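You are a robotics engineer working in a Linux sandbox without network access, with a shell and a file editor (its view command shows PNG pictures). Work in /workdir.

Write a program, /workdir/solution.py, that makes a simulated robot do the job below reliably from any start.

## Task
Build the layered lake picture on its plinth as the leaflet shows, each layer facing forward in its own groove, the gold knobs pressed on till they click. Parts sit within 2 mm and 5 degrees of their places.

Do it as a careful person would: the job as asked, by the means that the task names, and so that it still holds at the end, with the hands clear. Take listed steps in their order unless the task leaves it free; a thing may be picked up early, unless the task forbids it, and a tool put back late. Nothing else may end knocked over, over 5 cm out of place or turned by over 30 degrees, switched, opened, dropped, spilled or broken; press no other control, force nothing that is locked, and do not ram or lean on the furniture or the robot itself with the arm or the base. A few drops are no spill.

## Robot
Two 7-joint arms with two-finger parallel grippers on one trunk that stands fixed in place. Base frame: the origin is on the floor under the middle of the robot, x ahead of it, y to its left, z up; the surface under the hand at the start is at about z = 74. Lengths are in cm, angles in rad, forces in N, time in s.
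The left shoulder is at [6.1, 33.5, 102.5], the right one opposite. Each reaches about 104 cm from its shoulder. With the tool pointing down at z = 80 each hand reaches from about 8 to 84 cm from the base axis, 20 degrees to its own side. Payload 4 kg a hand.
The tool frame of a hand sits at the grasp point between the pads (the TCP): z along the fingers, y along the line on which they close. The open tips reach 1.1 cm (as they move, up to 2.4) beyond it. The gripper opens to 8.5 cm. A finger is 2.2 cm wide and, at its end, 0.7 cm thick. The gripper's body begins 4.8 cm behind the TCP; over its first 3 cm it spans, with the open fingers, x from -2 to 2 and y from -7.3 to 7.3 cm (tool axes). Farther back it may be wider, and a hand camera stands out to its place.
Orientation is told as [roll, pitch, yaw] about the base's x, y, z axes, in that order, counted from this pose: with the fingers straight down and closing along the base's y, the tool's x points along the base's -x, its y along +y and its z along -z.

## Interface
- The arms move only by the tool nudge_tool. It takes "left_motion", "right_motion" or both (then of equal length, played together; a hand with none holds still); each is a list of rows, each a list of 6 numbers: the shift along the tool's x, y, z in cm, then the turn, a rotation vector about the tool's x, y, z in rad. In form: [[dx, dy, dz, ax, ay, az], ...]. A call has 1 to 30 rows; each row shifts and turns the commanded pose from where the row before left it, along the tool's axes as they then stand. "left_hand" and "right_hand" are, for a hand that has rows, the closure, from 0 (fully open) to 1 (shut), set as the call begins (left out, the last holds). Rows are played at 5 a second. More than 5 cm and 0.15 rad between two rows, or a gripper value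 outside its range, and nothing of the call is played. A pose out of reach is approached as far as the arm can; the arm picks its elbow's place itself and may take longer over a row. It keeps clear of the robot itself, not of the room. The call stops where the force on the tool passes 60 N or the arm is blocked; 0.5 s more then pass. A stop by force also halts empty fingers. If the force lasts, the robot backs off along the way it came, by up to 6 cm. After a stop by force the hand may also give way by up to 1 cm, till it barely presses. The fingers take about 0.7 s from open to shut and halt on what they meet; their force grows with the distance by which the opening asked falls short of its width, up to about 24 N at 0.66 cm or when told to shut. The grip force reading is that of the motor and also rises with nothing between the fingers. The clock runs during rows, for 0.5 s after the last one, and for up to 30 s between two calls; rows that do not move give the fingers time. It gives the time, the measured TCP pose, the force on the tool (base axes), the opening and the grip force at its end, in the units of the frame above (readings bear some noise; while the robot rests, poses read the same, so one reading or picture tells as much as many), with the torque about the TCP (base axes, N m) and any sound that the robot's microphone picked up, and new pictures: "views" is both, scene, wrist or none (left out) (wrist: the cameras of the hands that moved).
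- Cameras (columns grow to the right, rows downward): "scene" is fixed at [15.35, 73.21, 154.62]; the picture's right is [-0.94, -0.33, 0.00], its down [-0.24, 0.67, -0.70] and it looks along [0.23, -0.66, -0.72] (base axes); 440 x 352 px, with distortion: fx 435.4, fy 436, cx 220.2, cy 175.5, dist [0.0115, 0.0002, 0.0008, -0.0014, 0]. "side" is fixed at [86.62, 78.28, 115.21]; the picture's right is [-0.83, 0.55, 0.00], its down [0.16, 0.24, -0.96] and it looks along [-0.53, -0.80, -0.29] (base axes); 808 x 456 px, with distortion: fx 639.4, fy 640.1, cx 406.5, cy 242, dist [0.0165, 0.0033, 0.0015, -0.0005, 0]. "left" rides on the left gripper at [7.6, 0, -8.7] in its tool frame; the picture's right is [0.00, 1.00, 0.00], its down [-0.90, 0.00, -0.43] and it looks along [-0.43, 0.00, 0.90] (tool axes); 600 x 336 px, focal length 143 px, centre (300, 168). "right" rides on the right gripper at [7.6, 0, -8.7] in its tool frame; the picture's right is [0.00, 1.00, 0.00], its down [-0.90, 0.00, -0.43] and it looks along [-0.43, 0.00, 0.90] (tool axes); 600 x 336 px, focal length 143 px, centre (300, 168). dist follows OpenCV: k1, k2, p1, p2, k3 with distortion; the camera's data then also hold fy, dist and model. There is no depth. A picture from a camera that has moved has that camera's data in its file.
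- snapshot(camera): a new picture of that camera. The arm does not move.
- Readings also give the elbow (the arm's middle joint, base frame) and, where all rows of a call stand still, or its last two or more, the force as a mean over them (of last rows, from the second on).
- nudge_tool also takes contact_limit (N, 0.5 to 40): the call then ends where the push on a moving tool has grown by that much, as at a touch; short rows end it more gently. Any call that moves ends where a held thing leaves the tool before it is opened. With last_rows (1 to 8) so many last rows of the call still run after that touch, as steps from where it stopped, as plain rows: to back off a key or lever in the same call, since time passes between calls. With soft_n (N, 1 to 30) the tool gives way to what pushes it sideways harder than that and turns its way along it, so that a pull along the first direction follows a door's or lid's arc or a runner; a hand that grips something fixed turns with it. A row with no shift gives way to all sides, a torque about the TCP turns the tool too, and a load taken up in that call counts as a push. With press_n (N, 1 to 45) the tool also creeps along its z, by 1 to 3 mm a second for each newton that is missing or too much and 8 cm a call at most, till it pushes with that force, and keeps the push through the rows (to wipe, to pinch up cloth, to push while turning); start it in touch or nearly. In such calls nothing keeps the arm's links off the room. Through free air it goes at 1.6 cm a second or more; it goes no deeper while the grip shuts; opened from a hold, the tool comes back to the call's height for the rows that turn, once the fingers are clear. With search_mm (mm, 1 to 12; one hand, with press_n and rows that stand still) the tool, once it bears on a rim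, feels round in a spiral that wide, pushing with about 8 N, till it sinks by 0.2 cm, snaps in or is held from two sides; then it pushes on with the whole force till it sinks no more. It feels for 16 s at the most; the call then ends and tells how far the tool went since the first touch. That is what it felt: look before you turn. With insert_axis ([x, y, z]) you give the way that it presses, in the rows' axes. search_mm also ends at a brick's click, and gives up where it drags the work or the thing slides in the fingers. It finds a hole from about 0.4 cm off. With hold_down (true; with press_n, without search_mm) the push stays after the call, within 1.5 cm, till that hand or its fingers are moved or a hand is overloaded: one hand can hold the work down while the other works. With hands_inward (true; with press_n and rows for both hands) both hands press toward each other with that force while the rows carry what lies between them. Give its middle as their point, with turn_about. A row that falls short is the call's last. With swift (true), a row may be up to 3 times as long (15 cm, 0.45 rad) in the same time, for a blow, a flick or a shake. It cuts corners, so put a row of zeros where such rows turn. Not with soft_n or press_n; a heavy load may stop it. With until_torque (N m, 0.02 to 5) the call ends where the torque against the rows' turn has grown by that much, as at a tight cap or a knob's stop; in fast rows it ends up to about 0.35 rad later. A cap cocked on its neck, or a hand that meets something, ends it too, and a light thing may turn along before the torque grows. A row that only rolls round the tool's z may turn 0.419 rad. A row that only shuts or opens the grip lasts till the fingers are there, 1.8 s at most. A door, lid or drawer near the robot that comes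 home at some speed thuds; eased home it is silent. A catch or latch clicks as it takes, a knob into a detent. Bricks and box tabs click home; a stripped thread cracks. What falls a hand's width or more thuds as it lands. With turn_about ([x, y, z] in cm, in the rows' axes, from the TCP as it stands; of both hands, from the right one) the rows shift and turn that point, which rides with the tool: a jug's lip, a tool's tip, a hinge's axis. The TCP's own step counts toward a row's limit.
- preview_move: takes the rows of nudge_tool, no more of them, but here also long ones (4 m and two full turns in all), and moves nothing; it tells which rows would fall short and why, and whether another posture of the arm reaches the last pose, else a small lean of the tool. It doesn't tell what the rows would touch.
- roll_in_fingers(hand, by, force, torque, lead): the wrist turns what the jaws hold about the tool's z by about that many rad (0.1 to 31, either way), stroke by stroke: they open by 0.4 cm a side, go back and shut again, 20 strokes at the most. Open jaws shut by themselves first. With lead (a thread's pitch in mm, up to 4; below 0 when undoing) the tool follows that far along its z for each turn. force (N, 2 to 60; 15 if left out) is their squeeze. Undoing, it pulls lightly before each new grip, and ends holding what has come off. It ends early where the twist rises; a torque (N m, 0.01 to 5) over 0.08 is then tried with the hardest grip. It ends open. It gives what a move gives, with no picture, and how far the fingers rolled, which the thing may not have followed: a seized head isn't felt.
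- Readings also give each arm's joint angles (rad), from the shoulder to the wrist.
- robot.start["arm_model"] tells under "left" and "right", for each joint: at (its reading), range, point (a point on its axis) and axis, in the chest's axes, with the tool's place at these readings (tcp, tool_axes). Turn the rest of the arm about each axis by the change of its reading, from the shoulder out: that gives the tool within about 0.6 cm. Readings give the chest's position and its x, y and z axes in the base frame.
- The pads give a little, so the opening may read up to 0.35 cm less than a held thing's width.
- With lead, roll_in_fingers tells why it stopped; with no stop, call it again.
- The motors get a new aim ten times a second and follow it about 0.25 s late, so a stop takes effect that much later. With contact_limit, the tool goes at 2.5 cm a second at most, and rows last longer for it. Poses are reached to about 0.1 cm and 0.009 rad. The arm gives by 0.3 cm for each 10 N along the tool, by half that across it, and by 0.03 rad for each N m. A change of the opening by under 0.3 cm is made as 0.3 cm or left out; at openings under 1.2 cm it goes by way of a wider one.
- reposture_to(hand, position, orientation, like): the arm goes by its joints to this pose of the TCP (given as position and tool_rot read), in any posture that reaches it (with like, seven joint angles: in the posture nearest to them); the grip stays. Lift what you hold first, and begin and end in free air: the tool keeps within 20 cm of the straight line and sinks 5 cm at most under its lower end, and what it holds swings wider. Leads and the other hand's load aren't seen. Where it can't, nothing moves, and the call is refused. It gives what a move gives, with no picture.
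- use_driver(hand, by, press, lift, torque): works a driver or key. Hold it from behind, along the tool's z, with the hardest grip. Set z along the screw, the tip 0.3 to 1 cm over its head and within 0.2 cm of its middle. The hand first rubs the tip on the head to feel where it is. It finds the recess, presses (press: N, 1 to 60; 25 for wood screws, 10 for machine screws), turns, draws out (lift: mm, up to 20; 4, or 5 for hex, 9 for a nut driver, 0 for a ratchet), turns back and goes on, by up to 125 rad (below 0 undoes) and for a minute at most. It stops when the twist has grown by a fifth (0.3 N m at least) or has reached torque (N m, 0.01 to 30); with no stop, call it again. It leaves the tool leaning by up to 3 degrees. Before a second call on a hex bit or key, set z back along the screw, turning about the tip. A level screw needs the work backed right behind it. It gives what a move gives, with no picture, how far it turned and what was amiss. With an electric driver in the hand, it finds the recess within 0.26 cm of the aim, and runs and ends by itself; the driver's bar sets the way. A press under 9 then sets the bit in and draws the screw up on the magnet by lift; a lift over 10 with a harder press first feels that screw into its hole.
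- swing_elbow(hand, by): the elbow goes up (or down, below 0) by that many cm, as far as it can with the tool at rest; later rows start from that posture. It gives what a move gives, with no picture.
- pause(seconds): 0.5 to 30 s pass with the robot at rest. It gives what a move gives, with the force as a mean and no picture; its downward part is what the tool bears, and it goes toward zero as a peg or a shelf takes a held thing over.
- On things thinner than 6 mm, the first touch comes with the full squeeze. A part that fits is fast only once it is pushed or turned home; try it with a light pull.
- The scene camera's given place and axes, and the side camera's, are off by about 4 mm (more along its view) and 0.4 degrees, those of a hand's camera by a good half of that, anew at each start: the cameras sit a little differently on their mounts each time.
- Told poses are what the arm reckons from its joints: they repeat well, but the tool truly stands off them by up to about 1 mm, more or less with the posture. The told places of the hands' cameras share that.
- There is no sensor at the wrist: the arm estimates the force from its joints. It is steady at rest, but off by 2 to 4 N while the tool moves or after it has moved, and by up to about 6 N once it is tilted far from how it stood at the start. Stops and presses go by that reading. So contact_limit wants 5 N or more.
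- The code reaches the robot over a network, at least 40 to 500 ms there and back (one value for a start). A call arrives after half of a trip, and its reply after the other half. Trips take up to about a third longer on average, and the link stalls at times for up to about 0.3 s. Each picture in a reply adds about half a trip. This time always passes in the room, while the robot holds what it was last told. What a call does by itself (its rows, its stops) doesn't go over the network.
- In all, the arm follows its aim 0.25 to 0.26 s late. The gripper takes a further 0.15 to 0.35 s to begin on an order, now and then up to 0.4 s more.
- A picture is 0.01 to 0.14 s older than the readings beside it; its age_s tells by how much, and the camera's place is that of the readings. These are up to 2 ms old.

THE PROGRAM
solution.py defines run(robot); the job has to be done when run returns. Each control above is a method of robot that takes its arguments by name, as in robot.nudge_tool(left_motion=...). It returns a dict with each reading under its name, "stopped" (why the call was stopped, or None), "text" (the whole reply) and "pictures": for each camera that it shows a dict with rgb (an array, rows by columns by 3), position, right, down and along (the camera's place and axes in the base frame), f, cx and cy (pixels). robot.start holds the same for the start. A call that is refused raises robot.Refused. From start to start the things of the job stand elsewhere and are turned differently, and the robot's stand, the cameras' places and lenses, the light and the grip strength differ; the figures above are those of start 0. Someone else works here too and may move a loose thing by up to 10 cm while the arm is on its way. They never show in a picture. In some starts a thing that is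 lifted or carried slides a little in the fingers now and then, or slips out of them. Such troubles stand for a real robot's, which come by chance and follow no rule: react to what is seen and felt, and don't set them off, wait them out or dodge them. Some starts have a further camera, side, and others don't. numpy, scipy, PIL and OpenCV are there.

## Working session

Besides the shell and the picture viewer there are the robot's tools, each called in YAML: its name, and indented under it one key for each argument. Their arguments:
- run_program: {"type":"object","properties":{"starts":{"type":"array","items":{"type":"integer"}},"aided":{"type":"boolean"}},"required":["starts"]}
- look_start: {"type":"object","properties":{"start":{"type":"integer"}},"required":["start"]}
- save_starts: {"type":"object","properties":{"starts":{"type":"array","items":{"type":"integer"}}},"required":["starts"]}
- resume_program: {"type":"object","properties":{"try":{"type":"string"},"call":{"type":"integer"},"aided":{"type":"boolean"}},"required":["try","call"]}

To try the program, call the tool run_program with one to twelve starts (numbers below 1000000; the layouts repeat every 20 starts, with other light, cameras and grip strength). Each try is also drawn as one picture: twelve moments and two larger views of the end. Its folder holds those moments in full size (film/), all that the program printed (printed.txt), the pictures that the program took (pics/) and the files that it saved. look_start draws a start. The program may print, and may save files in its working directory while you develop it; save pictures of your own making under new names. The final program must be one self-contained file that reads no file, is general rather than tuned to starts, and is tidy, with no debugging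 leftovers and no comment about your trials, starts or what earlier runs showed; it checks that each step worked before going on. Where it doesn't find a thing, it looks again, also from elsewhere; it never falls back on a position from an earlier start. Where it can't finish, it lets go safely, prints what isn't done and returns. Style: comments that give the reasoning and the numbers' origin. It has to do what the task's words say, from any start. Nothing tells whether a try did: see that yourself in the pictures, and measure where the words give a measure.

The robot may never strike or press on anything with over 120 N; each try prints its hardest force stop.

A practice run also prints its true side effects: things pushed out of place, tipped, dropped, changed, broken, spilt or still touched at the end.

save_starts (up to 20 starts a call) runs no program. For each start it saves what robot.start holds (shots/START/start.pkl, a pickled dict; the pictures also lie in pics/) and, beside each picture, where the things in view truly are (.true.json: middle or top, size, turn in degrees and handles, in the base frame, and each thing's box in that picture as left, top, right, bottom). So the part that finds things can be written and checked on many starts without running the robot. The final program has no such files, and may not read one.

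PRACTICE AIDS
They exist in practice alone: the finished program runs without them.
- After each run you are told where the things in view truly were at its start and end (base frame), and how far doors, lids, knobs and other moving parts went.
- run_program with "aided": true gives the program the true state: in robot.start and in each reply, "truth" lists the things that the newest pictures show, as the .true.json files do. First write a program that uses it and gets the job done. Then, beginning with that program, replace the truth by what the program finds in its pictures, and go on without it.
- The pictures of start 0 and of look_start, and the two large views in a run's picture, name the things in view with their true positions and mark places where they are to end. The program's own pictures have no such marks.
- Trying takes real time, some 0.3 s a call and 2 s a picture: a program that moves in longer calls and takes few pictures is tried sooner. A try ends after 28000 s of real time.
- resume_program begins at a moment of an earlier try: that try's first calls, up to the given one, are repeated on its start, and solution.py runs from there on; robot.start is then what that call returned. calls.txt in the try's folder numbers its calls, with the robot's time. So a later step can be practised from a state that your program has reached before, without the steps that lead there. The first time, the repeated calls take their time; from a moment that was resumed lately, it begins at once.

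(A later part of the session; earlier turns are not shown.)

```bash
cd /workdir && cat src/c_view.py src/d_models.py
```

```text
# ---------------------------------------------------------------- pictures

# The hand camera's nominal place on the tool (from the robot's description).
MOUNT = Pose([7.56, 0.0, -8.73], np.array([[0, 1, 0], [-0.9025, 0, -0.4307], [-0.4307, 0, 0.9025]]).T)


def finger_reach(opening):
    """How far the tips stand beyond the TCP; they move on an arc as they shut."""
    return 2.4 - 1.3 * (max(opening, 0.0) / 8.5) ** 2.6


class Box:
    """A box given by its frame and its lower and upper corner in that frame."""

    def __init__(self, pose, low, high):
        self.pose, self.low, self.high = pose, np.array(low, float), np.array(high, float)

    def hides(self, eye, points, grow=0.0):
        """Whether the box, grown all round, lies between the eye and each point."""
        back = self.pose.inv
        a = back(eye)
        ray = back(points) - a
        ray[np.abs(ray) < 1e-9] = 1e-9
        t0, t1 = (self.low - grow - a) / ray, (self.high + grow - a) / ray
        enter, leave = np.minimum(t0, t1).max(1), np.maximum(t0, t1).min(1)
        return (enter < leave) & (enter < 1) & (leave > 0)

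    def distance(self, points):
        local = self.pose.inv(points)
        return np.linalg.norm(np.maximum(0, np.maximum(self.low - local, local - self.high)), axis=1)


class View:
    """A hand camera's picture. fix is the camera's true frame within the told one."""

    def __init__(self, picture, fix, opening):
        axes = np.array([picture["right"], picture["down"], picture["along"]], float).T
        self.told = Pose(picture["position"], Rotation.from_matrix(axes).as_matrix())
        self.camera = self.told * fix
        self.tool = self.told * MOUNT.inv
        self.opening = opening
        self.f = float(picture["f"])
        self.centre = np.array([picture["cx"] - 0.5, picture["cy"] - 0.5])   # as array indices
        self.rgb = np.asarray(picture["rgb"], np.float32)
        if picture.get("dist") is not None:
            (cx, cy), fy = self.centre, picture.get("fy", self.f)
            self.rgb = cv2.undistort(self.rgb, np.array([[self.f, 0, cx], [0, fy, cy], [0, 0, 1]]),
                                     np.array(picture["dist"], float), None,
                                     np.array([[self.f, 0, cx], [0, self.f, cy], [0, 0, 1]]))

    def pixels(self, points, camera=None):
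        local = (camera or self.camera).inv(points)
        return self.f * local[..., :2] / np.maximum(local[..., 2:], 0.1) + self.centre

    def rays(self, pixels):
        plane = (np.asarray(pixels, float) - self.centre) / self.f
        return np.concatenate([plane, np.ones_like(plane[..., :1])], -1) @ self.camera.R.T

    def on_level(self, pixels, z):
        rays = self.rays(pixels)
        return self.camera.p + rays * (z - self.camera.p[2]) / rays[..., 2:]

    def sample(self, pixels, image=None):
        pixels = np.asarray(pixels, np.float32)
        grid = pixels.reshape(pixels.shape[0], -1, 2)
        image = self.rgb if image is None else image
        out = cv2.remap(image, grid, None, cv2.INTER_LINEAR, borderMode=cv2.BORDER_REPLICATE)
        return out.reshape(pixels.shape[:-1] + image.shape[2:])

    def inside(self, pixels, margin=3):
        height, width = self.rgb.shape[:2]
        return (pixels > margin).all(-1) & (pixels < [width - 1 - margin, height - 1 - margin]).all(-1)

    def shows(self, points, boxes=(), grow=0.25):
        """Whether points are in the picture, and hidden neither by the gripper nor by boxes."""
        half, tip = self.opening / 2, finger_reach(self.opening)
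        gripper = [Box(self.tool, [-1.1, half, -3], [1.1, half + 1.3, tip]),
                   Box(self.tool, [-1.1, -half - 1.3, -3], [1.1, -half, tip]),
                   Box(self.tool, [-2, -7.3, -12], [2, 7.3, tip - 3.7])]
        seen = self.inside(self.pixels(points))
        for box in [*gripper, *boxes]:
            seen &= ~box.hides(self.camera.p, points, grow)
        return seen


def woodness(rgb):
    """Red over green, which shade hardly changes: wood 0.16, board 0.02, table -0.03."""
    return (rgb[..., 0] - rgb[..., 1]) / (rgb[..., 0] + rgb[..., 1] + 12)


def lightness(rgb):
    return np.log(rgb.sum(-1) + 20)


def any_change(rgb):
    return np.log(rgb + 10)


def ink(rgb):
    """How dark the weakest channel is: high for every dyed part, low for board and table."""
    return -np.log(rgb.min(-1) + 15)


class Edges:
    """Points on a part's edges, each with the edge's direction and the way out of the part.

    cue maps colours to a number that falls by at least drop from inside to outside,
    or to three numbers of which one changes by that much.
    """

    def __init__(self, points, along, out, cue, drop):
        self.points = np.asarray(points, float).reshape(-1, 3)
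        self.along = np.broadcast_to(along, self.points.shape)
        self.out = np.broadcast_to(out, self.points.shape)
        self.cue, self.drop = cue, drop


def segment(a, b, out, cue, drop, spacing=0.35):
    a, b = np.array(a, float), np.array(b, float)
    n = max(2, int(round(np.linalg.norm(b - a) / spacing)) + 1)
    return Edges(np.linspace(a, b, n), unit(b - a), np.array(out, float), cue, drop)


def circle(centre, radius, cue, drop, n=16):
    """A level circle; a negative radius makes it a hole."""
    angle = np.arange(n) * 2 * np.pi / n
    out = np.c_[np.cos(angle), np.sin(angle), np.zeros(n)]
    return Edges(np.array(centre) + abs(radius) * out, np.cross(UP, out), np.sign(radius) * out, cue, drop)


def measure(view, pose, edges, reach, boxes=(), screened=True):
    """Find the edges near where the pose puts them.

    Returns the model points found, their picture normals, how far along these they lie,
    and how many were looked for.
    """
    world = pose(edges.points)
    at = view.pixels(world)
    keep = view.shows(world, boxes) if screened else view.inside(at)
    if not keep.any():
        return np.zeros((0, 3)), np.zeros((0, 2)), np.zeros(0), 0
    world, at = world[keep], at[keep]
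    along = view.pixels(world + 0.01 * edges.along[keep] @ pose.R.T) - at
    along /= np.linalg.norm(along, axis=1, keepdims=True) + 1e-12
    normal = along[:, ::-1] * [1, -1]
    outward = view.pixels(world + 0.01 * edges.out[keep] @ pose.R.T) - at
    normal *= np.sign((normal * outward).sum(1, keepdims=True))
    steps = np.arange(-reach - 2.5, reach + 2.51, 0.5)
    line = at[:, None] + steps[:, None] * normal[:, None]
    profile = sum(view.sample(line + k * along[:, None]) for k in (-0.7, 0, 0.7)) / 3
    cue = edges.cue(profile)
    fall = cue[:, 3:-7] + cue[:, 2:-8] - cue[:, 7:-3] - cue[:, 8:-2]
    if fall.ndim == 3:
        fall = np.abs(fall).max(2)
    best = np.argmax(fall * (1 - 0.3 * (steps[5:-5] / reach) ** 2), 1)
    rows = np.arange(len(best))
    good = fall[rows, best] / 2 > edges.drop
    # Below a pixel: where the colour is half way between the two sides' colours.
    window = profile[rows[:, None], best[:, None] + np.arange(1, 10)]
    inner, outer = window[:, :2].mean(1), window[:, -2:].mean(1)
    change = outer - inner
    mix = ((window - inner[:, None]) * change[:, None]).sum(2) / ((change ** 2).sum(1)[:, None] + 1)
    centre = steps[best + 5]
    offset = centre + 1.75 - 0.5 * mix[:, 1:-1].sum(1)
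    good &= np.abs(offset - centre) < 1.3
    return edges.points[keep][good], normal[good], ((at * normal).sum(1) + offset)[good], int(keep.sum())


class Fit:
    """Moves a model's numbers x till its edges lie on those in the pictures.

    place(x) gives a (camera, part) pose for each view; edges(view, part) gives the edges to seek.
    spread is how far each number is expected to be from its first guess.
    """

    def __init__(self, views, place, edges, guess, spread, reaches=(6, 3, 1.5), boxes=(), screened=True):
        guess, spread = np.array(guess, float), np.array(spread, float)
        x = guess.copy()
        for reach in reaches:
            found, self.sought = [], 0
            for view, (camera, part) in zip(views, place(x)):
                seen_as = view.camera * camera.inv * part
                parts = [measure(view, seen_as, e, reach, boxes, screened) for e in edges(view, seen_as)]
                found.append([np.concatenate([p[i] for p in parts]) for i in range(3)])
                self.sought += sum(p[3] for p in parts)

            def misses(x):
                return np.concatenate([(view.pixels(part(points), camera) * normal).sum(1) - target
                                       for view, (camera, part), (points, normal, target)
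                                       in zip(views, place(x), found)])

            miss = misses(x)
            J = np.stack([(misses(x + d) - miss) * 1e3 for d in np.diag(spread) * 1e-3], 1)
            step = np.zeros(len(x))
            # Outliers lose their say step by step; 0.5 px is an edge point's worth.
            for scale in reach * np.array([1.0, 0.6, 0.4, 0.3, 0.3]):
                weight = 1 / (1 + ((miss + J @ step) / scale) ** 2) ** 2 / 0.5 ** 2
                normal_matrix = J.T @ (J * weight[:, None]) + np.eye(len(x))
                step = -np.linalg.solve(normal_matrix, J.T @ (weight * miss) + (x - guess) / spread)
            x = x + step * spread
        self.x, self.miss, self.found = x, misses(x), found
        self.error = np.sqrt(np.diag(np.linalg.inv(normal_matrix))) * spread
        self.count = int((np.abs(self.miss) < 0.8).sum())
        self.share = self.count / max(self.sought, 1)


# ---------------------------------------------------------------- the kit

PLINTH = (9.0, 5.4, 2.4)        # half length, half depth, height; its frame lies in its top
SLOT = (6.95, 1.4)
ROSE_HOLE = (4.0, -3.5)


def slab_edges(view, pose, half, height, cue, drop, way=1, corner=0.7):
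    """The outline of a slab, or with way = -1 of a window in it.

    Each side of the outline is a top edge, or the foot of a wall that is in sight.
    """
    eye, edges = pose.inv(view.camera.p), []
    for axis in (0, 1):
        for sign in (-1, 1):
            out, along = sign * np.eye(3)[axis], np.eye(3)[1 - axis] * (half[1 - axis] - corner)
            wall = way * (eye @ out - half[axis]) * height / (eye[2] + height) * view.f / eye[2]
            if not 0.5 < wall < 3:        # a wall under 3 px wide blurs into its top edge
                middle = out * half[axis] - UP * height * (wall > 1)
                edges.append(segment(middle - along, middle + along, way * out, cue, drop))
    return edges


def plinth_edges(view, pose):
    """The outline, and the rims of the dark slots and holes."""
    edges = slab_edges(view, pose, PLINTH[:2], PLINTH[2], woodness, 0.04)
    for sign in (-1, 1):
        x, y = sign * SLOT[0], SLOT[1]
        edges.append(circle([sign * ROSE_HOLE[0], ROSE_HOLE[1], 0], -0.32, lightness, 0.2, 8))
        for k in (-1, 1):
            edges.append(segment([x + k * 0.44, y - 1.6, 0], [x + k * 0.44, y + 1.6, 0], [-k, 0, 0], lightness, 0.2, 0.6))
            edges.append(segment([x - 0.15, y + k * 2.03, 0], [x + 0.15, y + k * 2.03, 0], [0, -k, 0], lightness, 0.2))
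    return edges


# A side's frame lies where its tenon leaves the panel; x is the way that its grooves face.
PANEL = (0.435, 3.0, 9.8)       # half thickness, half width, height
RIB, TENON, PIN = 0.52, 1.4, 1.8
SIDE_BOX = ([-PANEL[0], -PANEL[1], 0], [PANEL[0] + RIB, PANEL[1], PANEL[2]])


def lack_of_red(rgb):
    return -np.log(rgb[..., 0] + 10)


def side_edges(view, pose):
    """The outline of the teal panel. Ribs cover its inner face, so that never counts as teal."""
    t, w, h = PANEL
    eye = pose.inv(view.camera.p)
    back, near = eye[0] < -t, np.sign(eye[1])
    end = abs(eye[1]) > w + 0.5

    def edge(a, b, out, spacing=0.35):
        return segment(a, b, out, lack_of_red, 0.15, spacing)

    edges = [edge([-t + 0.2, -near * w, h], [t - 0.2, -near * w, h], [0, -near, 0], 0.15)]
    if end:
        edges += [edge([t, near * w, 0.4], [t, near * w, h - 0.4], [1, 0, 0]),
                  edge([-t + 0.2, near * w, 0], [t - 0.2, near * w, 0], [0, 0, -1], 0.1),
                  segment([-t + 0.2, near * w, h], [t - 0.2, near * w, h], UP, any_change, 0.12, 0.1)]
    if back:
        edges += [edge([-t, -w + 0.3, 0], [-t, w - 0.3, 0], [0, 0, -1]),
                  edge([-t, -near * w, 0.4], [-t, -near * w, h - 0.4], [0, -near, 0])]
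    else:
        edges += [edge([-t, sign * 1.2, h], [-t, sign * (w - 0.2), h], [-1, 0, 0]) for sign in (-1, 1)]
        if end:
            edges.append(edge([-t, near * w, 0.4], [-t, near * w, h - 0.4], [-1, 0, 0]))
    return edges


# A layer's frame lies in the middle of its lower edge; its front faces -y, as the plinth's does.
LAYER = (6.45, 0.15, 9.6)       # half width, half thickness, height
LAYER_BOX = ([-LAYER[0], -LAYER[1], 0], LAYER)
GROOVE_PITCH = 0.8
# The leaflet's order from the back to the front, each with its tint against the table's.
LAYERS = {"sky": (0.48, -0.67, -0.4), "mountain": (0.2, 0.3, -0.8), "pines": (0.02, -0.03, -1.2),
          "lake": (-0.42, 0.43, -0.7), "boat": (0.85, -0.08, -0.95), "reeds": (-0.15, -0.55, -0.4),
          "window": (-0.27, 0.04, -1.15)}


def layer_edges(view, pose):
    """The outline of a layer's top and of both its ends."""
    w, t, h = LAYER
    eye = pose.inv(view.camera.p)
    edges = []
    for sign in (-1, 1):
        if sign * eye[1] < t:
            edges.append(segment([-w + 0.3, sign * t, h], [w - 0.3, sign * t, h], [0, sign, 0], ink, 0.25, 0.5))
        if abs(eye[1]) > 1.5:
            y = np.sign(eye[1]) * t * (-1 if sign * eye[0] > w else 1)
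            edges.append(segment([sign * w, y, 1.0], [sign * w, y, h - 0.5], [sign, 0, 0], ink, 0.25, 0.6))
    return edges


RACK_PITCH = 3.8
PLATE = (8.2, 2.8, 0.7)         # half length, half width, thickness; its frame lies in its top
WINDOW = (5.6, 2.05)


def plate_edges(view, pose, cue=woodness, drop=0.04):
    return (slab_edges(view, pose, PLATE[:2], PLATE[2], cue, drop, 1, 0.5)
            + slab_edges(view, pose, WINDOW, PLATE[2], cue, drop, -1, 0.5))


def held_plate_edges(view, pose):
    """In the hand the plate may be seen against other wood."""
    return plate_edges(view, pose, any_change, 0.1) + [circle([s * SLOT[0], 0, 0], -0.44, any_change, 0.15) for s in (-1, 1)]
```

```bash
cd /workdir && cat src/e_plan.py
```

```text
# ---------------------------------------------------------------- the table from above

TABLE = 74.0                    # its height, from the robot's description
BOARD = (14.0, 12.5, 0.8)       # half sizes and thickness of the two white boards
CELL = 0.3
GRID = np.stack(np.meshgrid(np.arange(10, 85, CELL), np.arange(-66, 54, CELL), indexing="ij"), -1)


def level(z):
    return np.concatenate([GRID, np.full(GRID.shape[:2] + (1,), float(z))], -1)


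def cells(points):
    """Grid indices, not rounded."""
    return (np.asarray(points)[..., :2] - GRID[0, 0]) / CELL


def footprint(pose, half_x, half_y):
    local = (GRID - pose.p[:2]) @ pose.R[:2, :2]
    return (np.abs(local) < [half_x, half_y]).all(-1)


def near(point, radius):
    return np.linalg.norm(GRID - point[:2], axis=-1) < radius


def plan(view, image, z):
    """A picture's values as they would lie on a level plane; nan where that isn't in sight."""
    pixels = view.pixels(level(z))
    tips = view.pixels(view.tool([1.1, 0, 2.7]))[1]
    values = view.sample(pixels, np.asarray(image, np.float32))
    values[~view.inside(pixels) | (pixels[..., 1] > tips)] = np.nan
    return values


def tint(rgb):
    """Log red over green, log blue over green, log green: light only shifts the last."""
    logs = np.log(np.asarray(rgb, np.float32) + 4)
    return np.stack([logs[..., 0] - logs[..., 1], logs[..., 2] - logs[..., 1], logs[..., 1]], -1)


def table_tint(view):
    """The table's tint: the greener of the two big pale surfaces, table and boards."""
    seen = plan(view, tint(cv2.blur(view.rgb, (3, 3))), TABLE)[GRID[..., 0] > 20]
    seen = seen[(np.abs(seen[:, :2]) < 0.3).all(1) & (seen[:, 2] > 4.2)]
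    if len(seen) < 1000:
        raise Trouble("the table isn't in sight")
    return np.median(seen[seen[:, 0] < np.percentile(seen[:, 0], 15) + 0.04], 0)


class Colours:
    """What a picture's pixels are made of, judged against the table's tint."""

    def __init__(self, rgb, table):
        self.tint = tint(rgb) - table
        self.red, self.blue, self.light = np.moveaxis(self.tint, -1, 0)
        self.glare = rgb[..., 1] > 228          # only a sunlit board is this bright; it loses its tint
        self.strength = np.hypot(self.red - 0.06, self.blue + 0.02)
        self.hue = np.degrees(np.arctan2(self.blue + 0.02, self.red - 0.06))

    def dyed(self, low, high, strength):
        return (self.hue > low) & (self.hue < high) & (self.strength > strength)

    @property
    def plain(self):                # bare table or board, in light or in shade
        return (self.strength < 0.15) & (self.light > -0.8)

    @property
    def table(self):
        return self.plain & (self.red < 0.04) & ~self.glare

    @property
    def wood(self):
        return self.dyed(-60, -25, 0.19)

    @property
    def teal(self):
        return (self.red < -0.06) & (self.light < -0.5) & (np.abs(self.blue) < 0.25)


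def search(score, inner, outer, yaws=np.arange(0, 180, 3), within=None):
    """The level pose at which a shape fits a score map best, and how well (1 at most).

    inner and outer are rectangles (x, y, half x, half y). The score should be 1 in the
    inner ones and -1 in what the outer ones add to them.
    """
    score = np.nan_to_num(score).astype(np.float32)
    size = int(max(np.hypot(abs(x) + a, abs(y) + b) for x, y, a, b in outer) / CELL) + 1
    steps = np.arange(-size, size + 1) * CELL
    offsets = np.stack(np.meshgrid(steps, steps, indexing="ij"), -1)
    within = np.ones(score.shape, bool) if within is None else within
    rows, columns = np.nonzero(within)
    crop = tuple(slice(max(0, i.min() - size), i.max() + size + 1) for i in (rows, columns))
    best = (-np.inf,)
    for yaw in np.radians(yaws):
        local = offsets @ about_z(yaw)[:2, :2]

        def cover(rectangles):
            return np.max([np.clip((r[2:] - np.abs(local - r[:2])) / CELL + 0.5, 0, 1).prod(-1)
                           for r in np.array(rectangles)], 0)

        core = cover(inner)
        rim = np.maximum(cover(outer) - core, 0)
        kernel = (core / core.sum() - rim / rim.sum()) / 2
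        fit = cv2.filter2D(score[crop], -1, kernel.astype(np.float32), borderType=cv2.BORDER_CONSTANT)
        fit[~within[crop]] = -1
        at = np.unravel_index(fit.argmax(), fit.shape)
        if fit[at] > best[0]:
            best = (float(fit[at]), GRID[crop][at], yaw)
    return flat(*best[1], TABLE, best[2]), best[0]


def agreed(maps):
    """The least of several maps, each counting only where it shows something."""
    return np.fmin.reduce(maps)


def find_plinth(views, near_to=None):
    """The plinth by its wooden top; which way it faces is left open."""
    score = agreed([plan(v, v.colours.wood * 1.0 - v.colours.plain, TABLE + PLINTH[2]) for v in views])
    pose, fit = search(score, [(0, 0, *PLINTH[:2])], [(0, 0, PLINTH[0] + 1.8, PLINTH[1] + 1.8)],
                       within=None if near_to is None else near(near_to, 14))
    return pose.raised(PLINTH[2]), fit


def find_board(views, within):
    """A white board, with its long sides' axis as x. What stands on it counts for nothing."""
    score = agreed([plan(v, v.colours.plain * 1.0 - 2 * v.colours.table, TABLE + BOARD[2]) for v in views])
    pose, fit = search(score, [(0, 0, *BOARD[:2])], [(0, 0, BOARD[0] + 1.5, BOARD[1] + 1.5)], within=within)
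    return pose.raised(BOARD[2]), fit


def find_sides(views, within):
    """Sides standing in their holders: a teal top over a column of things that aren't plain."""
    top = TABLE + PLINTH[2] + PANEL[2]
    maps = [plan(v, v.colours.teal, top - 0.1) for v in views]
    maps += [plan(v, ~v.colours.plain, top - down) for v in views for down in (4, 8)]
    score, found = 2 * agreed(maps) - 1, []
    within = within & ndimage.binary_dilation(score > 0, iterations=3)
    while within.any() and len(found) < 2:
        pose, fit = search(score, [(0, 0, PANEL[0], PANEL[1])], [(0, 0, PANEL[0] + 1.2, PANEL[1] + 1.2)],
                           np.arange(0, 180, 4), within)
        if fit < 0.3:
            break
        within &= ~near(pose.p, 4)
        pose = pose.raised(PLINTH[2])
        # The grooves are on the side where the ribs' wood shows beside the teal.
        ribs = np.array([[0.75, y, z] for y in np.arange(-2.8, 2.9, 0.4) for z in (6, 8, 9.4)])
        ways = [pose, pose * flat(0, 0, 0, np.pi)]
        found.append(max(ways, key=lambda way: sum(v.sample(v.pixels(way(ribs)), v.colours.red).mean() for v in views)))
    return found


def find_plate(views, away):
    """The top plate by its wooden frame round a plain window."""
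    score = agreed([plan(v, v.colours.wood * 1.0 - v.colours.plain, TABLE + 2.0) for v in views])
    (x, y, _), (a, b) = PLATE, WINDOW
    bars = [(0, s * (y + b) / 2, x, (y - b) / 2) for s in (-1, 1)]
    bars += [(s * (x + a) / 2, 0, (x - a) / 2, y) for s in (-1, 1)]
    return search(score, bars, [(0, 0, x + 1.2, y + 1.2)], within=~away)


def find_rack(views, slots, board):
    """The rack by the top edges of the layers that still stand in these slots (-3 to 3)."""
    top = TABLE + BOARD[2] + LAYER[2]
    score = 2 * agreed([plan(v, ~v.colours.plain, top - 0.1) for v in views]) - 1
    # The layers stand along the board's short sides, their fronts toward the robot.
    yaw = np.degrees(board.yaw + np.pi / 2) % 180 - 180
    pose, fit = search(score, [(0, RACK_PITCH * k, LAYER[0], 0.25) for k in slots],
                       [(0, RACK_PITCH * k, LAYER[0] + 1.5, 1.3) for k in slots],
                       yaw + np.arange(-6, 6.1, 1.5), near(board.p, 1.8))
    return pose.raised(BOARD[2]), fit


def layer_tint(views, pose):
    """The tint of a layer's top bar, from the views that see it from aside."""
    samples = []
    for view in views:
        eye = pose.inv(view.camera.p)
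        bar = pose([[x, np.sign(eye[1]) * LAYER[1], LAYER[2] - 0.45] for x in np.arange(-6, 6.1, 0.5)])
        seen = view.shows(bar)
        if seen.sum() > 8:
            samples.append((abs(eye[1]) / eye[2], np.median(view.sample(view.pixels(bar[seen]), view.colours.tint), 0)))
    if not samples:
        raise Trouble("a layer isn't in sight")
    return max(samples, key=lambda sample: sample[0])[1]


def unlike(seen, name):
    """How far a tint is from a layer's; lightness counts less, as it depends on the shade."""
    return np.linalg.norm((seen - LAYERS[name]) * [1, 1, 0.3])
```

```bash
cd /workdir && cat src/m_builder.py; cat dev/rec.py dev/e5.py dev/vis.py dev/mk.sh
```

```text
# ---------------------------------------------------------------- the job

TOP = TABLE + PLINTH[2] + PANEL[2]      # of the sides' panels, once they stand in the plinth
CLEAR = TOP + 6.5                       # TCP height at which empty fingers pass over pins and knobs
ALL = np.ones(GRID.shape[:2], bool)


def camera_over(point, z, yaw):
    """The tool pose, fingers down, that puts the camera at height z over the point."""
    pose = hand_down([0, 0, 0], yaw)
    return pose.shifted([point[0], point[1], z] - pose.R @ MOUNT.p)


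def refine(views, pose, edges, spread, reaches=(6, 3, 1.5), boxes=()):
    """Fit a thing's pose to the pictures; spread is its expected error along and about its axes."""
    fit = Fit(views, lambda x: [(v.camera, pose.moved(x)) for v in views], edges, np.zeros(6),
              np.maximum(spread, 1e-4), reaches, boxes)
    return pose.moved(fit.x), fit


class Builder:
    def __init__(self, robot):
        self.right, self.left = Hand(robot, "right"), Hand(robot, "left")
        self.parked, self.calibrated = set(), set()
        self.plinth = self.board = self.rack_board = self.plate = None
        self.built = []                 # (pose, low, high) of what stands on the plinth, in its frame
        self.rack = {}                  # each layer's slot in the rack
        self.rack_pose = None

    # ---- hands

    def park(self, hand):
        """Out to its own side, clear of the other arm and of the work."""
        if hand not in self.parked:
            shoulder = hand.chain.points[1]
            place = [shoulder[0] + 36, shoulder[1] + np.copysign(18, shoulder[1]), TOP + 19]
            hand.travel(self.easiest(hand, [hand_down(place, k * np.pi / 4) for k in range(8)]), CLEAR + 4)
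            self.parked.add(hand)

    def use(self, hand):
        self.park(self.left if hand is self.right else self.right)
        self.parked.discard(hand)
        if hand not in self.calibrated and self.plinth:
            self.calibrate(hand)
        return hand

    @staticmethod
    def effort(hand, poses):
        """How far the last joint has to turn to pass these poses; inf if one is out of reach."""
        postures = [hand.chain.posture(pose, (0.0,), 0.25) for pose in poses]
        if any(q is None for q in postures):
            return np.inf
        rolls = np.array([hand.q[6] + hand.q[2]] + [q[6] for q in postures])
        return np.abs(np.diff(rolls)).sum() + 4 * np.maximum(np.abs(rolls[1:]) - 2.2, 0).sum()

    def easiest(self, hand, options, poses=lambda option: [option]):
        efforts = [self.effort(hand, poses(option)) for option in options]
        if not options or min(efforts) == np.inf:
            raise Trouble("out of the %s hand's reach" % hand.side)
        return options[int(np.argmin(efforts))]

    def look_down(self, hand, point, z, yaws=np.arange(8) * np.pi / 4):
        """A picture from over the point; from lower down if the arm can't hold the camera so high."""
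        poses = [camera_over(point, z, yaw) for yaw in yaws]
        poses = [pose.at_height(min(pose.p[2], hand.chain.ceiling(pose) - 1)) for pose in poses]
        lowest = min(z + MOUNT.p[2], max(pose.p[2] for pose in poses)) - 3
        hand.travel(self.easiest(hand, [pose for pose in poses if pose.p[2] > max(lowest, CLEAR - 2)]), hand.safe)
        return hand.look()

    # ---- the plinth

    def boxes(self):
        return [Box(self.plinth * pose, low, high) for pose, low, high in self.built]

    def track_plinth(self, view, held=()):
        """Measure the plinth where it was last seen. False if it isn't there any more."""
        pose, fit = refine([view], self.plinth, plinth_edges, [0.5, 0.5, 0.05, 0, 0, 0.05],
                           boxes=self.boxes() + list(held))
        note("  plinth", view.index, fit.x[:3], "%.2f" % np.degrees(fit.x[5]), fit.error[:2], fit.count, fit.sought)
        if fit.share < 0.55 or fit.error[:2].max() > 0.1:
            return False
        self.plinth = pose
        return True

    def seek_plinth(self, hand):
        """Look for the plinth from high up, then measure it from nearer."""
        for shift in ([0, 0], [-6, -8], [-6, 8]):
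            view = self.look_down(hand, self.plinth.p[:2] + shift, TOP + 27)
            pose, fit = find_plinth([view], self.plinth.p)
            last = self.plinth
            self.plinth = pose * flat(0, 0, 0, np.pi * (abs(wrap(pose.yaw - last.yaw)) > np.pi / 2))
            note("  sought plinth", pose.p, fit)
            if fit > 0.25 and self.track_plinth(view):
                return
            self.plinth = last
        raise Trouble("the plinth isn't to be seen")

    def face_plinth(self, view):
        """Settle which way the plinth faces: its dark slots lie toward the back."""
        spots = np.array([[s * SLOT[0], y, -0.2] for s in (-1, 1) for y in np.arange(1.4, 3.1, 0.2)])
        ways = [self.plinth, self.plinth * flat(0, 0, 0, np.pi)]
        self.plinth = min(ways, key=lambda way: view.sample(view.pixels(way(spots)), view.colours.light).mean())

    def calibrate(self, hand):
        """Find how the camera sits on its mount, from three turns of the hand over the plinth."""
        for _ in range(3):
            away = self.plinth.p - hand.chain.points[0]
            yaws = np.arctan2(away[1], away[0]) - np.radians([70, 180, 290])
            views = []
            for yaw in yaws[::-1 if (hand.q[6] + hand.q[2]) < 0 else 1]:
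                hand.travel(camera_over(self.plinth.p, TOP + 15.5, yaw), CLEAR)
                views.append(hand.look())
                if len(views) == 1 and not self.built:
                    self.plinth, _ = find_plinth(views, self.plinth.p)
                    self.face_plinth(views[0])
            guess = self.plinth
            # The mount is said to be off by about 3 mm and 0.3 degrees.
            fit = Fit(views, lambda x: [(v.told.moved(x[:6]), guess.moved(np.r_[x[6:9], 0, 0, x[9]])) for v in views],
                      plinth_edges, np.zeros(10), [0.3] * 3 + [0.005] * 3 + [1, 1, 0.02, 0.1], (7, 4, 2, 1.5), self.boxes())
            note("cal", hand.side, MOUNT.R @ fit.x[:3], np.degrees(fit.x[3:6]), fit.x[6:9], fit.count, fit.sought)
            if fit.share > 0.75:
                hand.fix = Pose().moved(fit.x[:6])
                self.plinth = guess.moved(np.r_[fit.x[6:9], 0, 0, fit.x[9]])
                self.plinth.p[2] = TABLE + PLINTH[2]
                self.calibrated.add(hand)
                return
            self.seek_plinth(hand)
        raise Trouble("the %s camera could not be calibrated" % hand.side)

    def survey(self):
        """Find the plinth and the two boards from high over the middle of the table."""
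        hand = self.use(self.right)
        for place in ([40, -4], [48, -14], [32, 4]):
            view = self.look_down(hand, place, TOP + 35, [0, -np.pi])
            plinth, plinth_fit = find_plinth([view])
            plate, plate_fit = find_plate([view], footprint(plinth, 10, 6.4))
            board, board_fit = find_board([view], near(plate.p, 14))
            rack, rack_fit = find_board([view], ~near(board.p, 25))
            note("survey", plinth.p, plinth_fit, plate.p, plate_fit, board.p, board_fit, rack.p, rack_fit)
            if min(plinth_fit, plate_fit) > 0.45 and min(board_fit, rack_fit) > 0.3:
                self.plinth, self.board, self.rack_board = plinth, board, rack
                return
        raise Trouble("the plinth and the two boards aren't all to be seen")

    def hover(self, hand, pose_for, held_box):
        """Carry a part to pose_for(plinth), and look from there; follow the plinth if it has moved."""
        for _ in range(3):
            hand.travel(pose_for(self.plinth), hand.safe)
            view = hand.look()
            if self.track_plinth(view, held_box(view)):
                return view
            self.seek_plinth(hand)
        raise Trouble("the plinth can't be measured")

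    # ---- the sides

    def board_views(self, hand, board):
        """Two pictures from over a board, and the board in them."""
        for _ in range(2):
            views = [self.look_down(hand, board.p[:2] + [6 * s, 3 * s], TOP + 27, [-np.pi / 2, np.pi / 2]) for s in (-1, 1)]
            found, fit = find_board(views, near(board.p, 14))
            note("  board", found.p, np.degrees(found.yaw), fit)
            if fit < 0.3:
                raise Trouble("a board isn't to be seen")
            moved, board = np.linalg.norm(found.p - board.p), found
            if moved < 3:
                break
        return views, board

    def take_side(self, hand, slot):
        views, self.board = self.board_views(hand, self.board)
        sides = find_sides(views, footprint(self.board, *BOARD[:2]))
        if not sides:
            raise Trouble("no side stands on the board")
        side = min(sides, key=lambda side: np.linalg.norm(side.p - self.plinth.p))
        # The pads take the panel's back and the ribs, down to 2.3 cm under the top.
        grips = [hand_down([RIB / 2, 0, PANEL[2] + 0.1], s * np.pi / 2) for s in (-1, 1)]
        grip = self.easiest(hand, grips, lambda grip: [side * grip, self.plinth * slot * grip])
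        hand.travel((side * grip).raised(5), CLEAR, 3.4)
        view = hand.look()
        side, fit = refine([view], side, side_edges, [0.4, 0.4, 0.05, 0.003, 0.003, 0.08])
        note("side seen", view.index, fit.x[:3], np.degrees(fit.x[3:]), fit.count, fit.sought)
        if fit.share < 0.5:
            raise Trouble("the side isn't where it was")
        return self.take(hand, side, grip, 2 * PANEL[0] + RIB)

    def take(self, hand, part, grip, width):
        """Come down on a part and grip it. Returns its pose in the tool's frame."""
        goal, opening = part * grip, hand.width
        hand.move(goal.at_height(max(goal.p[2] + 3.5, min(hand.aim.p[2], goal.p[2] + 5))))
        if hand.lower(goal.p[2], 0.5, 8):
            hand.move(hand.aim.raised(4))
            raise Trouble("the fingers met something on the way down")
        if abs(hand.grip(0) - width) > 0.08 + 0.08 * width:
            got = hand.width
            hand.grip(opening)
            hand.move(hand.aim.raised(4))
            raise Trouble("the fingers closed to %.2f cm, not %.2f" % (got, width))
        # The pads turn and centre the part; only its place along them stays as it was seen.
        held = hand.look().tool.inv * part
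        return Pose(np.array([1, 0, 1]) * held.p + [0, grip.inv.p[1], 0], grip.inv.R)

    def held_pose(self, view, held, edges, spread):
        pose, fit = refine([view], view.tool * held, edges, spread, (5, 2.5, 1.5))
        note("  held", view.index, fit.x[:3], np.degrees(fit.x[3:]), fit.count, fit.sought)
        return view.tool.inv * pose if fit.share > 0.5 else held

    def set_side(self, sign):
        hand = self.use(self.right)
        slot = flat(sign * SLOT[0], SLOT[1], 0, np.pi * (sign > 0))
        held = self.take_side(hand, slot)
        hand.safe = CLEAR + 8.5
        hand.move((hand.aim.raised(2.4), 0.8))
        view = self.hover(hand, lambda plinth: (plinth * slot * held.inv).raised(TENON + 1),
                          lambda view: [Box(view.tool * held, *SIDE_BOX)])
        held = self.held_pose(view, held, side_edges, [0.1, 0.15, 0.1, 0.02, 0.01, 0.005])
        home = self.plinth * slot * held.inv
        hand.move(home.raised(TENON + 0.3))
        hand.lower(home.p[2] - 0.3, 0.3)
        if hand.pose.p[2] > home.p[2] + 0.3:
            hand.press(12, 2, search_mm=3)
        hand.press(12)
        note("  side depth", hand.pose.p - home.p)
        if hand.pose.p[2] > home.p[2] + 0.2:
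            raise Trouble("the side's tenon didn't go home")
        hand.grip(3.4)
        hand.safe = CLEAR
        hand.move(hand.aim.raised(5))
        self.built.append((slot, *SIDE_BOX))
        self.track_plinth(hand.look())

    # ---- the layers

    def read_rack(self, hand, names):
        """Find the rack, and by their colours which of these layers stands in which slot."""
        views, self.rack_board = self.board_views(hand, self.rack_board)
        slots = [self.rack[name] for name in names] if self.rack else list(range(-3, 4))
        self.rack_pose, fit = find_rack(views, slots, self.rack_board)
        tints = [layer_tint(views, self.rack_pose * Pose([0, RACK_PITCH * k, 0])) for k in slots]
        costs = np.array([[unlike(seen, name) for seen in tints] for name in names])
        _, chosen = linear_sum_assignment(costs)
        note("rack", self.rack_pose.p, np.degrees(self.rack_pose.yaw), fit, chosen, costs[np.arange(len(names)), chosen], np.array(tints).tolist() and np.round(tints, 2).tolist())
        if fit < 0.3:
            raise Trouble("the layers aren't to be seen in their rack")
        self.rack = {name: slots[k] for name, k in zip(names, chosen)}

    def take_layer(self, hand, name, groove):
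        names = list(LAYERS)
        if self.rack_pose is None:
            self.read_rack(hand, names[names.index(name):])
        stand = Pose([0, RACK_PITCH * self.rack[name], 0])
        layer = self.rack_pose * stand
        # The pads take the top bar, 1.1 cm deep.
        grips = [hand_down([0, 0, LAYER[2] + 1.3], yaw) for yaw in (0, np.pi)]
        grip = self.easiest(hand, grips, lambda grip: [layer * grip, self.plinth * groove * grip])
        # From 3 cm aside, the top edge stands out against the bare board between two rails.
        hand.travel(layer * grip * Pose([-MOUNT.p[0] + 1, 3.2, -5.3]), CLEAR, 2.1)
        view = hand.look()
        layer, fit = refine([view], layer, layer_edges, [0.4, 0.4, 0.05, 0.003, 0.002, 0.04], (5, 2.5, 1.5))
        seen = layer_tint([view], layer)
        note(name, view.index, fit.x[:3], np.degrees(fit.x[3:]), fit.error[:2], fit.count, fit.sought, seen, unlike(seen, name))
        if fit.share < 0.6:
            self.rack_pose = None
            raise Trouble("the %s layer isn't where it was" % name)
        self.rack_pose = flat(*(layer * stand.inv).p[:2], TABLE + BOARD[2], layer.yaw)
        return self.take(hand, layer, grip, 2 * LAYER[1])

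    def set_layer(self, name):
        hand = self.use(self.left)
        groove = Pose([0, SLOT[1] + GROOVE_PITCH * (3 - list(LAYERS).index(name)), 0])
        held = self.take_layer(hand, name, groove)
        hand.safe = CLEAR + 8.5
        hand.move((hand.aim.raised(1.6), 0.8))
        self.hover(hand, lambda plinth: (plinth * groove * held.inv).raised(PANEL[2] + 3),
                   lambda view: [Box(view.tool * held, *LAYER_BOX)])
        home = self.plinth * groove * held.inv
        hand.move(home.raised(PANEL[2] + 0.5))
        # The fingers are thicker than the gap to the last layer, so they stop just over its top.
        if hand.lower(home.p[2] + 1.4, 0.5, 6):
            raise Trouble("the %s layer doesn't slide in" % name)
        hand.grip(1.3)
        hand.safe = CLEAR
        self.built.append((groove, *LAYER_BOX))
        hand.move(hand.aim.raised(5))
        self.track_plinth(hand.look())

    # ---- the top plate

    def set_plate(self):
        hand = self.use(self.right)
        seat = Pose([0, SLOT[1], PANEL[2] + PLATE[2]])
        view = self.look_down(hand, self.board.p, TOP + 24)
        plate, fit = find_plate([view], footprint(self.plinth, 10, 6.4))
        if fit < 0.45:
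            raise Trouble("the top plate isn't to be seen")
        plate = plate.at_height(TABLE + 2.3)
        # The pads take the long edges, and end 0.3 cm under the plate.
        grips = [hand_down([0, 0, finger_reach(2 * PLATE[1]) - PLATE[2] - 0.3], yaw) for yaw in (0, np.pi)]
        grip = self.easiest(hand, grips, lambda grip: [plate * grip, self.plinth * seat * grip])
        hand.travel(plate * grip * Pose([-MOUNT.p[0] + 1, 0, -10]), CLEAR, 6.9)
        view = hand.look()
        plate, fit = refine([view], plate, plate_edges, [0.5, 0.5, 0.3, 0, 0, 0.05])
        note("plate", view.index, plate.p, fit.x[:3], np.degrees(fit.x[3:]), fit.count, fit.sought)
        if fit.share < 0.6:
            raise Trouble("the top plate isn't where it was")
        held = self.take(hand, plate, grip, 2 * PLATE[1])
        hand.move((hand.aim.raised(1.6), 0.8))
        view = self.hover(hand, lambda plinth: (plinth * seat * held.inv).raised(PIN + 2),
                          lambda view: [Box(view.tool * held, [-PLATE[0], -PLATE[1], -PLATE[2]], [*PLATE[:2], 0])])
        held = self.held_pose(view, held, held_plate_edges, [0.2, 0.1, 0.1, 0.005, 0.02, 0.01])
        home = self.plinth * seat * held.inv
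        hand.move(home.raised(PIN + 0.3))
        hand.look()
        hand.lower(home.p[2] - 0.3, 0.3)
        note("  plate depth", hand.pose.p - home.p)
        if hand.pose.p[2] > home.p[2] + 0.3:
            hand.look()
            hand.press(12, 2, search_mm=3)
        hand.press(10)
        note("  plate depth", hand.pose.p - home.p)
        if hand.pose.p[2] > home.p[2] + 0.2:
            raise Trouble("the top plate didn't go down over the pins")
        hand.grip(6.9)
        hand.move(hand.aim.raised(6))
        self.built.append((seat, [-PLATE[0], -PLATE[1], -PLATE[2]], [*PLATE[:2], 0]))
        self.track_plinth(hand.look())


# ---- development only: keep every picture with the truth beside it
import pickle, sys, os, traceback
np.set_printoptions(suppress=True, precision=2, linewidth=200)
LOG = []
TRUTH = {}
NOTES = open('notes.txt', 'w')
def note(*a):
    print(*a, file=NOTES, flush=True)
class Spy:
    def __init__(self, robot):
        self.r = robot; self.start = robot.start; self.Refused = robot.Refused; self.n = 0; self.t = 0
        self.keep(robot.start)
    def keep(self, reply):
        self.truth = reply.get('truth') or getattr(self, 'truth', None)
        if 'time_s' in reply and 'left_position' in reply: self.arm = reply
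        self.t = reply.get('time_s', self.t)
    def __getattr__(self, name):
        def call(**k):
            if name == 'swing_elbow': note('   before swing', np.array(self.arm[k['hand'] + '_joint angles']))
            reply = getattr(self.r, name)(**k); self.n += 1; self.keep(reply); self.last = reply
            if name != 'snapshot' and name != 'preview_move':
                s = 'left' if 'left_motion' in k or k.get('hand') == 'left' else 'right'
                opts = {a: b for a, b in k.items() if not a.endswith('_motion') and a not in ('position', 'like', 'orientation')}
                if name != 'nudge_tool' or reply['stopped'] or 'reach' in reply['text'] or 'heard' in reply['text'] or 'sound' in reply['text']:
                    extra = [l for l in reply['text'].split('\n') if not l.startswith(('left_', 'right_', 'chest', 'time_s'))]
                    note('   #%d t%.0f' % (self.n, self.t), name[:5], s[0], opts, np.array(reply[s + '_position']), 'F', np.array(reply[s + '_force']), 'w', reply[s + '_gripper_width'], ' | '.join(e.split('; the commanded')[0] for e in extra if 'joints allow' not in e)[:230], np.array(reply[s + '_joint angles']) if name != 'nudge_tool' else '')
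            return reply
        return call
_look = Hand.look
def look(self, *a, **k):
    aim = self.aim
    v = _look(self, *a, **k); r = self.robot.last
    f = sys._getframe(1); tag = f.f_code.co_name + '<' + f.f_back.f_code.co_name
    LOG.append(dict(tag=tag, n=self.robot.n, side=self.side, pic=r['pictures'][self.side], ap=aim.p, aR=aim.R, w=self.width, q=self.q,
                    fp=self.fix.p, fR=self.fix.R, truth=r.get('truth'), t=self.robot.t))
    v.index = len(LOG) - 1
    if 0.1 < self.width and self.closure == 1 and r.get('truth'):
        t = min((t for t in r['truth'] if 'board' not in t['name'] and 'plinth' not in t['name']), default=None,
                key=lambda t: np.linalg.norm(np.array(t['centre']) - v.tool([0, 0, {12.9: 6.1, 1.4: 4.8}.get(t['size'][0], 1.8)])))
        if t: note('  ~true in hand', v.index, t['name'], v.tool.inv(t['centre']), 'tilt', t['tilt'])
    return v
Hand.look = look
def save():
    pickle.dump(LOG, open('log.pkl', 'wb'))

def small_looks(b):
    h=b.right
    h.travel(h.aim.at_height(CLEAR+2),0,3.5)
    V,b.board=b.board_views(h,b.board)
    T=h.robot.truth
    for t in T:
        if t['name'] not in ('gold knob','pegged paper rose'): continue
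        c=np.array(t['centre']); d=c-b.plinth.p; best=None
        for yaw in np.arange(12)*np.pi/6:
            poses=[camera_over(c[:2]+(about_z(yaw)@[a,o,0])[:2],90.5,yaw) for a,o in ((0,-8),(-6,0),(0,8))]
            gap=min(np.linalg.norm(np.maximum(np.abs((b.plinth*Pose([0,1.4,0])).inv(p(q))[:2])-[8.2,3],0)) for p in poses for q in ([0,6,0],[0,-6,0],[-5,0,0],[3,0,0]))
            e=b.effort(h,poses)
            if gap>1 and max(p.p[0] for p in poses)<b.board.p[0]+15 and e<np.inf and (best is None or e<best[0]): best=(e,poses)
        if best is None: note('no look',c); continue
        h.travel(best[1][0],CLEAR); h.look()
        for p in best[1][1:]: h.move(p); h.look()
def run(robot):
    robot=Spy(robot); b=Builder(robot)
    def attempt(f,*a):
        for k in range(2):
            try: return f(*a)
            except Trouble as why:
                note('!!',f.__name__,a,why,robot.n); print('!!',f.__name__,a,why)
                for h in (b.left,b.right):
                    if h.safe>CLEAR or (h.closure==1 and h.width>0.1):
                        h.look(); h.move(h.aim.raised(6)); h.look(); raise
        raise Trouble('gave up')
    try:
        attempt(b.survey)
        for sign in sorted((-1,1),key=lambda s:-np.linalg.norm(b.plinth([s*7,0,0])-b.board.p)): attempt(b.set_side,sign)
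        for n in LAYERS: attempt(b.set_layer,n)
        attempt(b.set_plate)
        small_looks(b)
    except Exception:
        note(traceback.format_exc()[-700:])
    finally:
        save()
exec(open('/workdir/dev/lib.py').read())
def note(*a): pass
import pickle,glob,json,sys
np.set_printoptions(suppress=True,precision=2,linewidth=220)
def truth(e,name): return [t for t in e['truth'] if t['name']==name]
def crop(v,c,hw,hh,s=6,gain=1.0,pts=(),gamma=1.0):
    x0,y0=int(c[0]-hw),int(c[1]-hh)
    M=np.array([[1/s,0,x0-.5+.5/s],[0,1/s,y0-.5+.5/s]])
    im=cv2.warpAffine(np.ascontiguousarray(v.rgb[:,:,::-1]),M,(2*hw*s,2*hh*s),flags=cv2.INTER_CUBIC|cv2.WARP_INVERSE_MAP)
    im=(np.clip(im*gain/255,0,1)**gamma*255).astype(np.uint8)
    for P,col in pts:
        for u in np.reshape(P,(-1,2)): cv2.circle(im,(int((u[0]-x0+.5)*s),int((u[1]-y0+.5)*s)),1,col,-1)
    return im
def grid(ims,cols,f='v/a.png'):
    H=max(i.shape[0] for i in ims);W=max(i.shape[1] for i in ims)
    ims=[cv2.copyMakeBorder(i,0,H-i.shape[0],0,W-i.shape[1],0) for i in ims]
    while len(ims)%cols: ims.append(np.zeros_like(ims[0]))
    cv2.imwrite('/workdir/'+f,np.vstack([np.hstack(ims[r:r+cols]) for r in range(0,len(ims),cols)]))
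def label(im,t):
    cv2.putText(im,str(t),(3,13),0,0.45,(0,255,255),1); return im
def foundpts(F,i,v,part,cam=None):
    P,n,t=F.found[i]; at=v.pixels(part(P),cam); return [(at,(0,255,0)),(at+n*(t-(at*n).sum(1))[:,None],(0,0,255))]
cd /workdir; cat src/[a-y]_*.py > dev/lib.py
```

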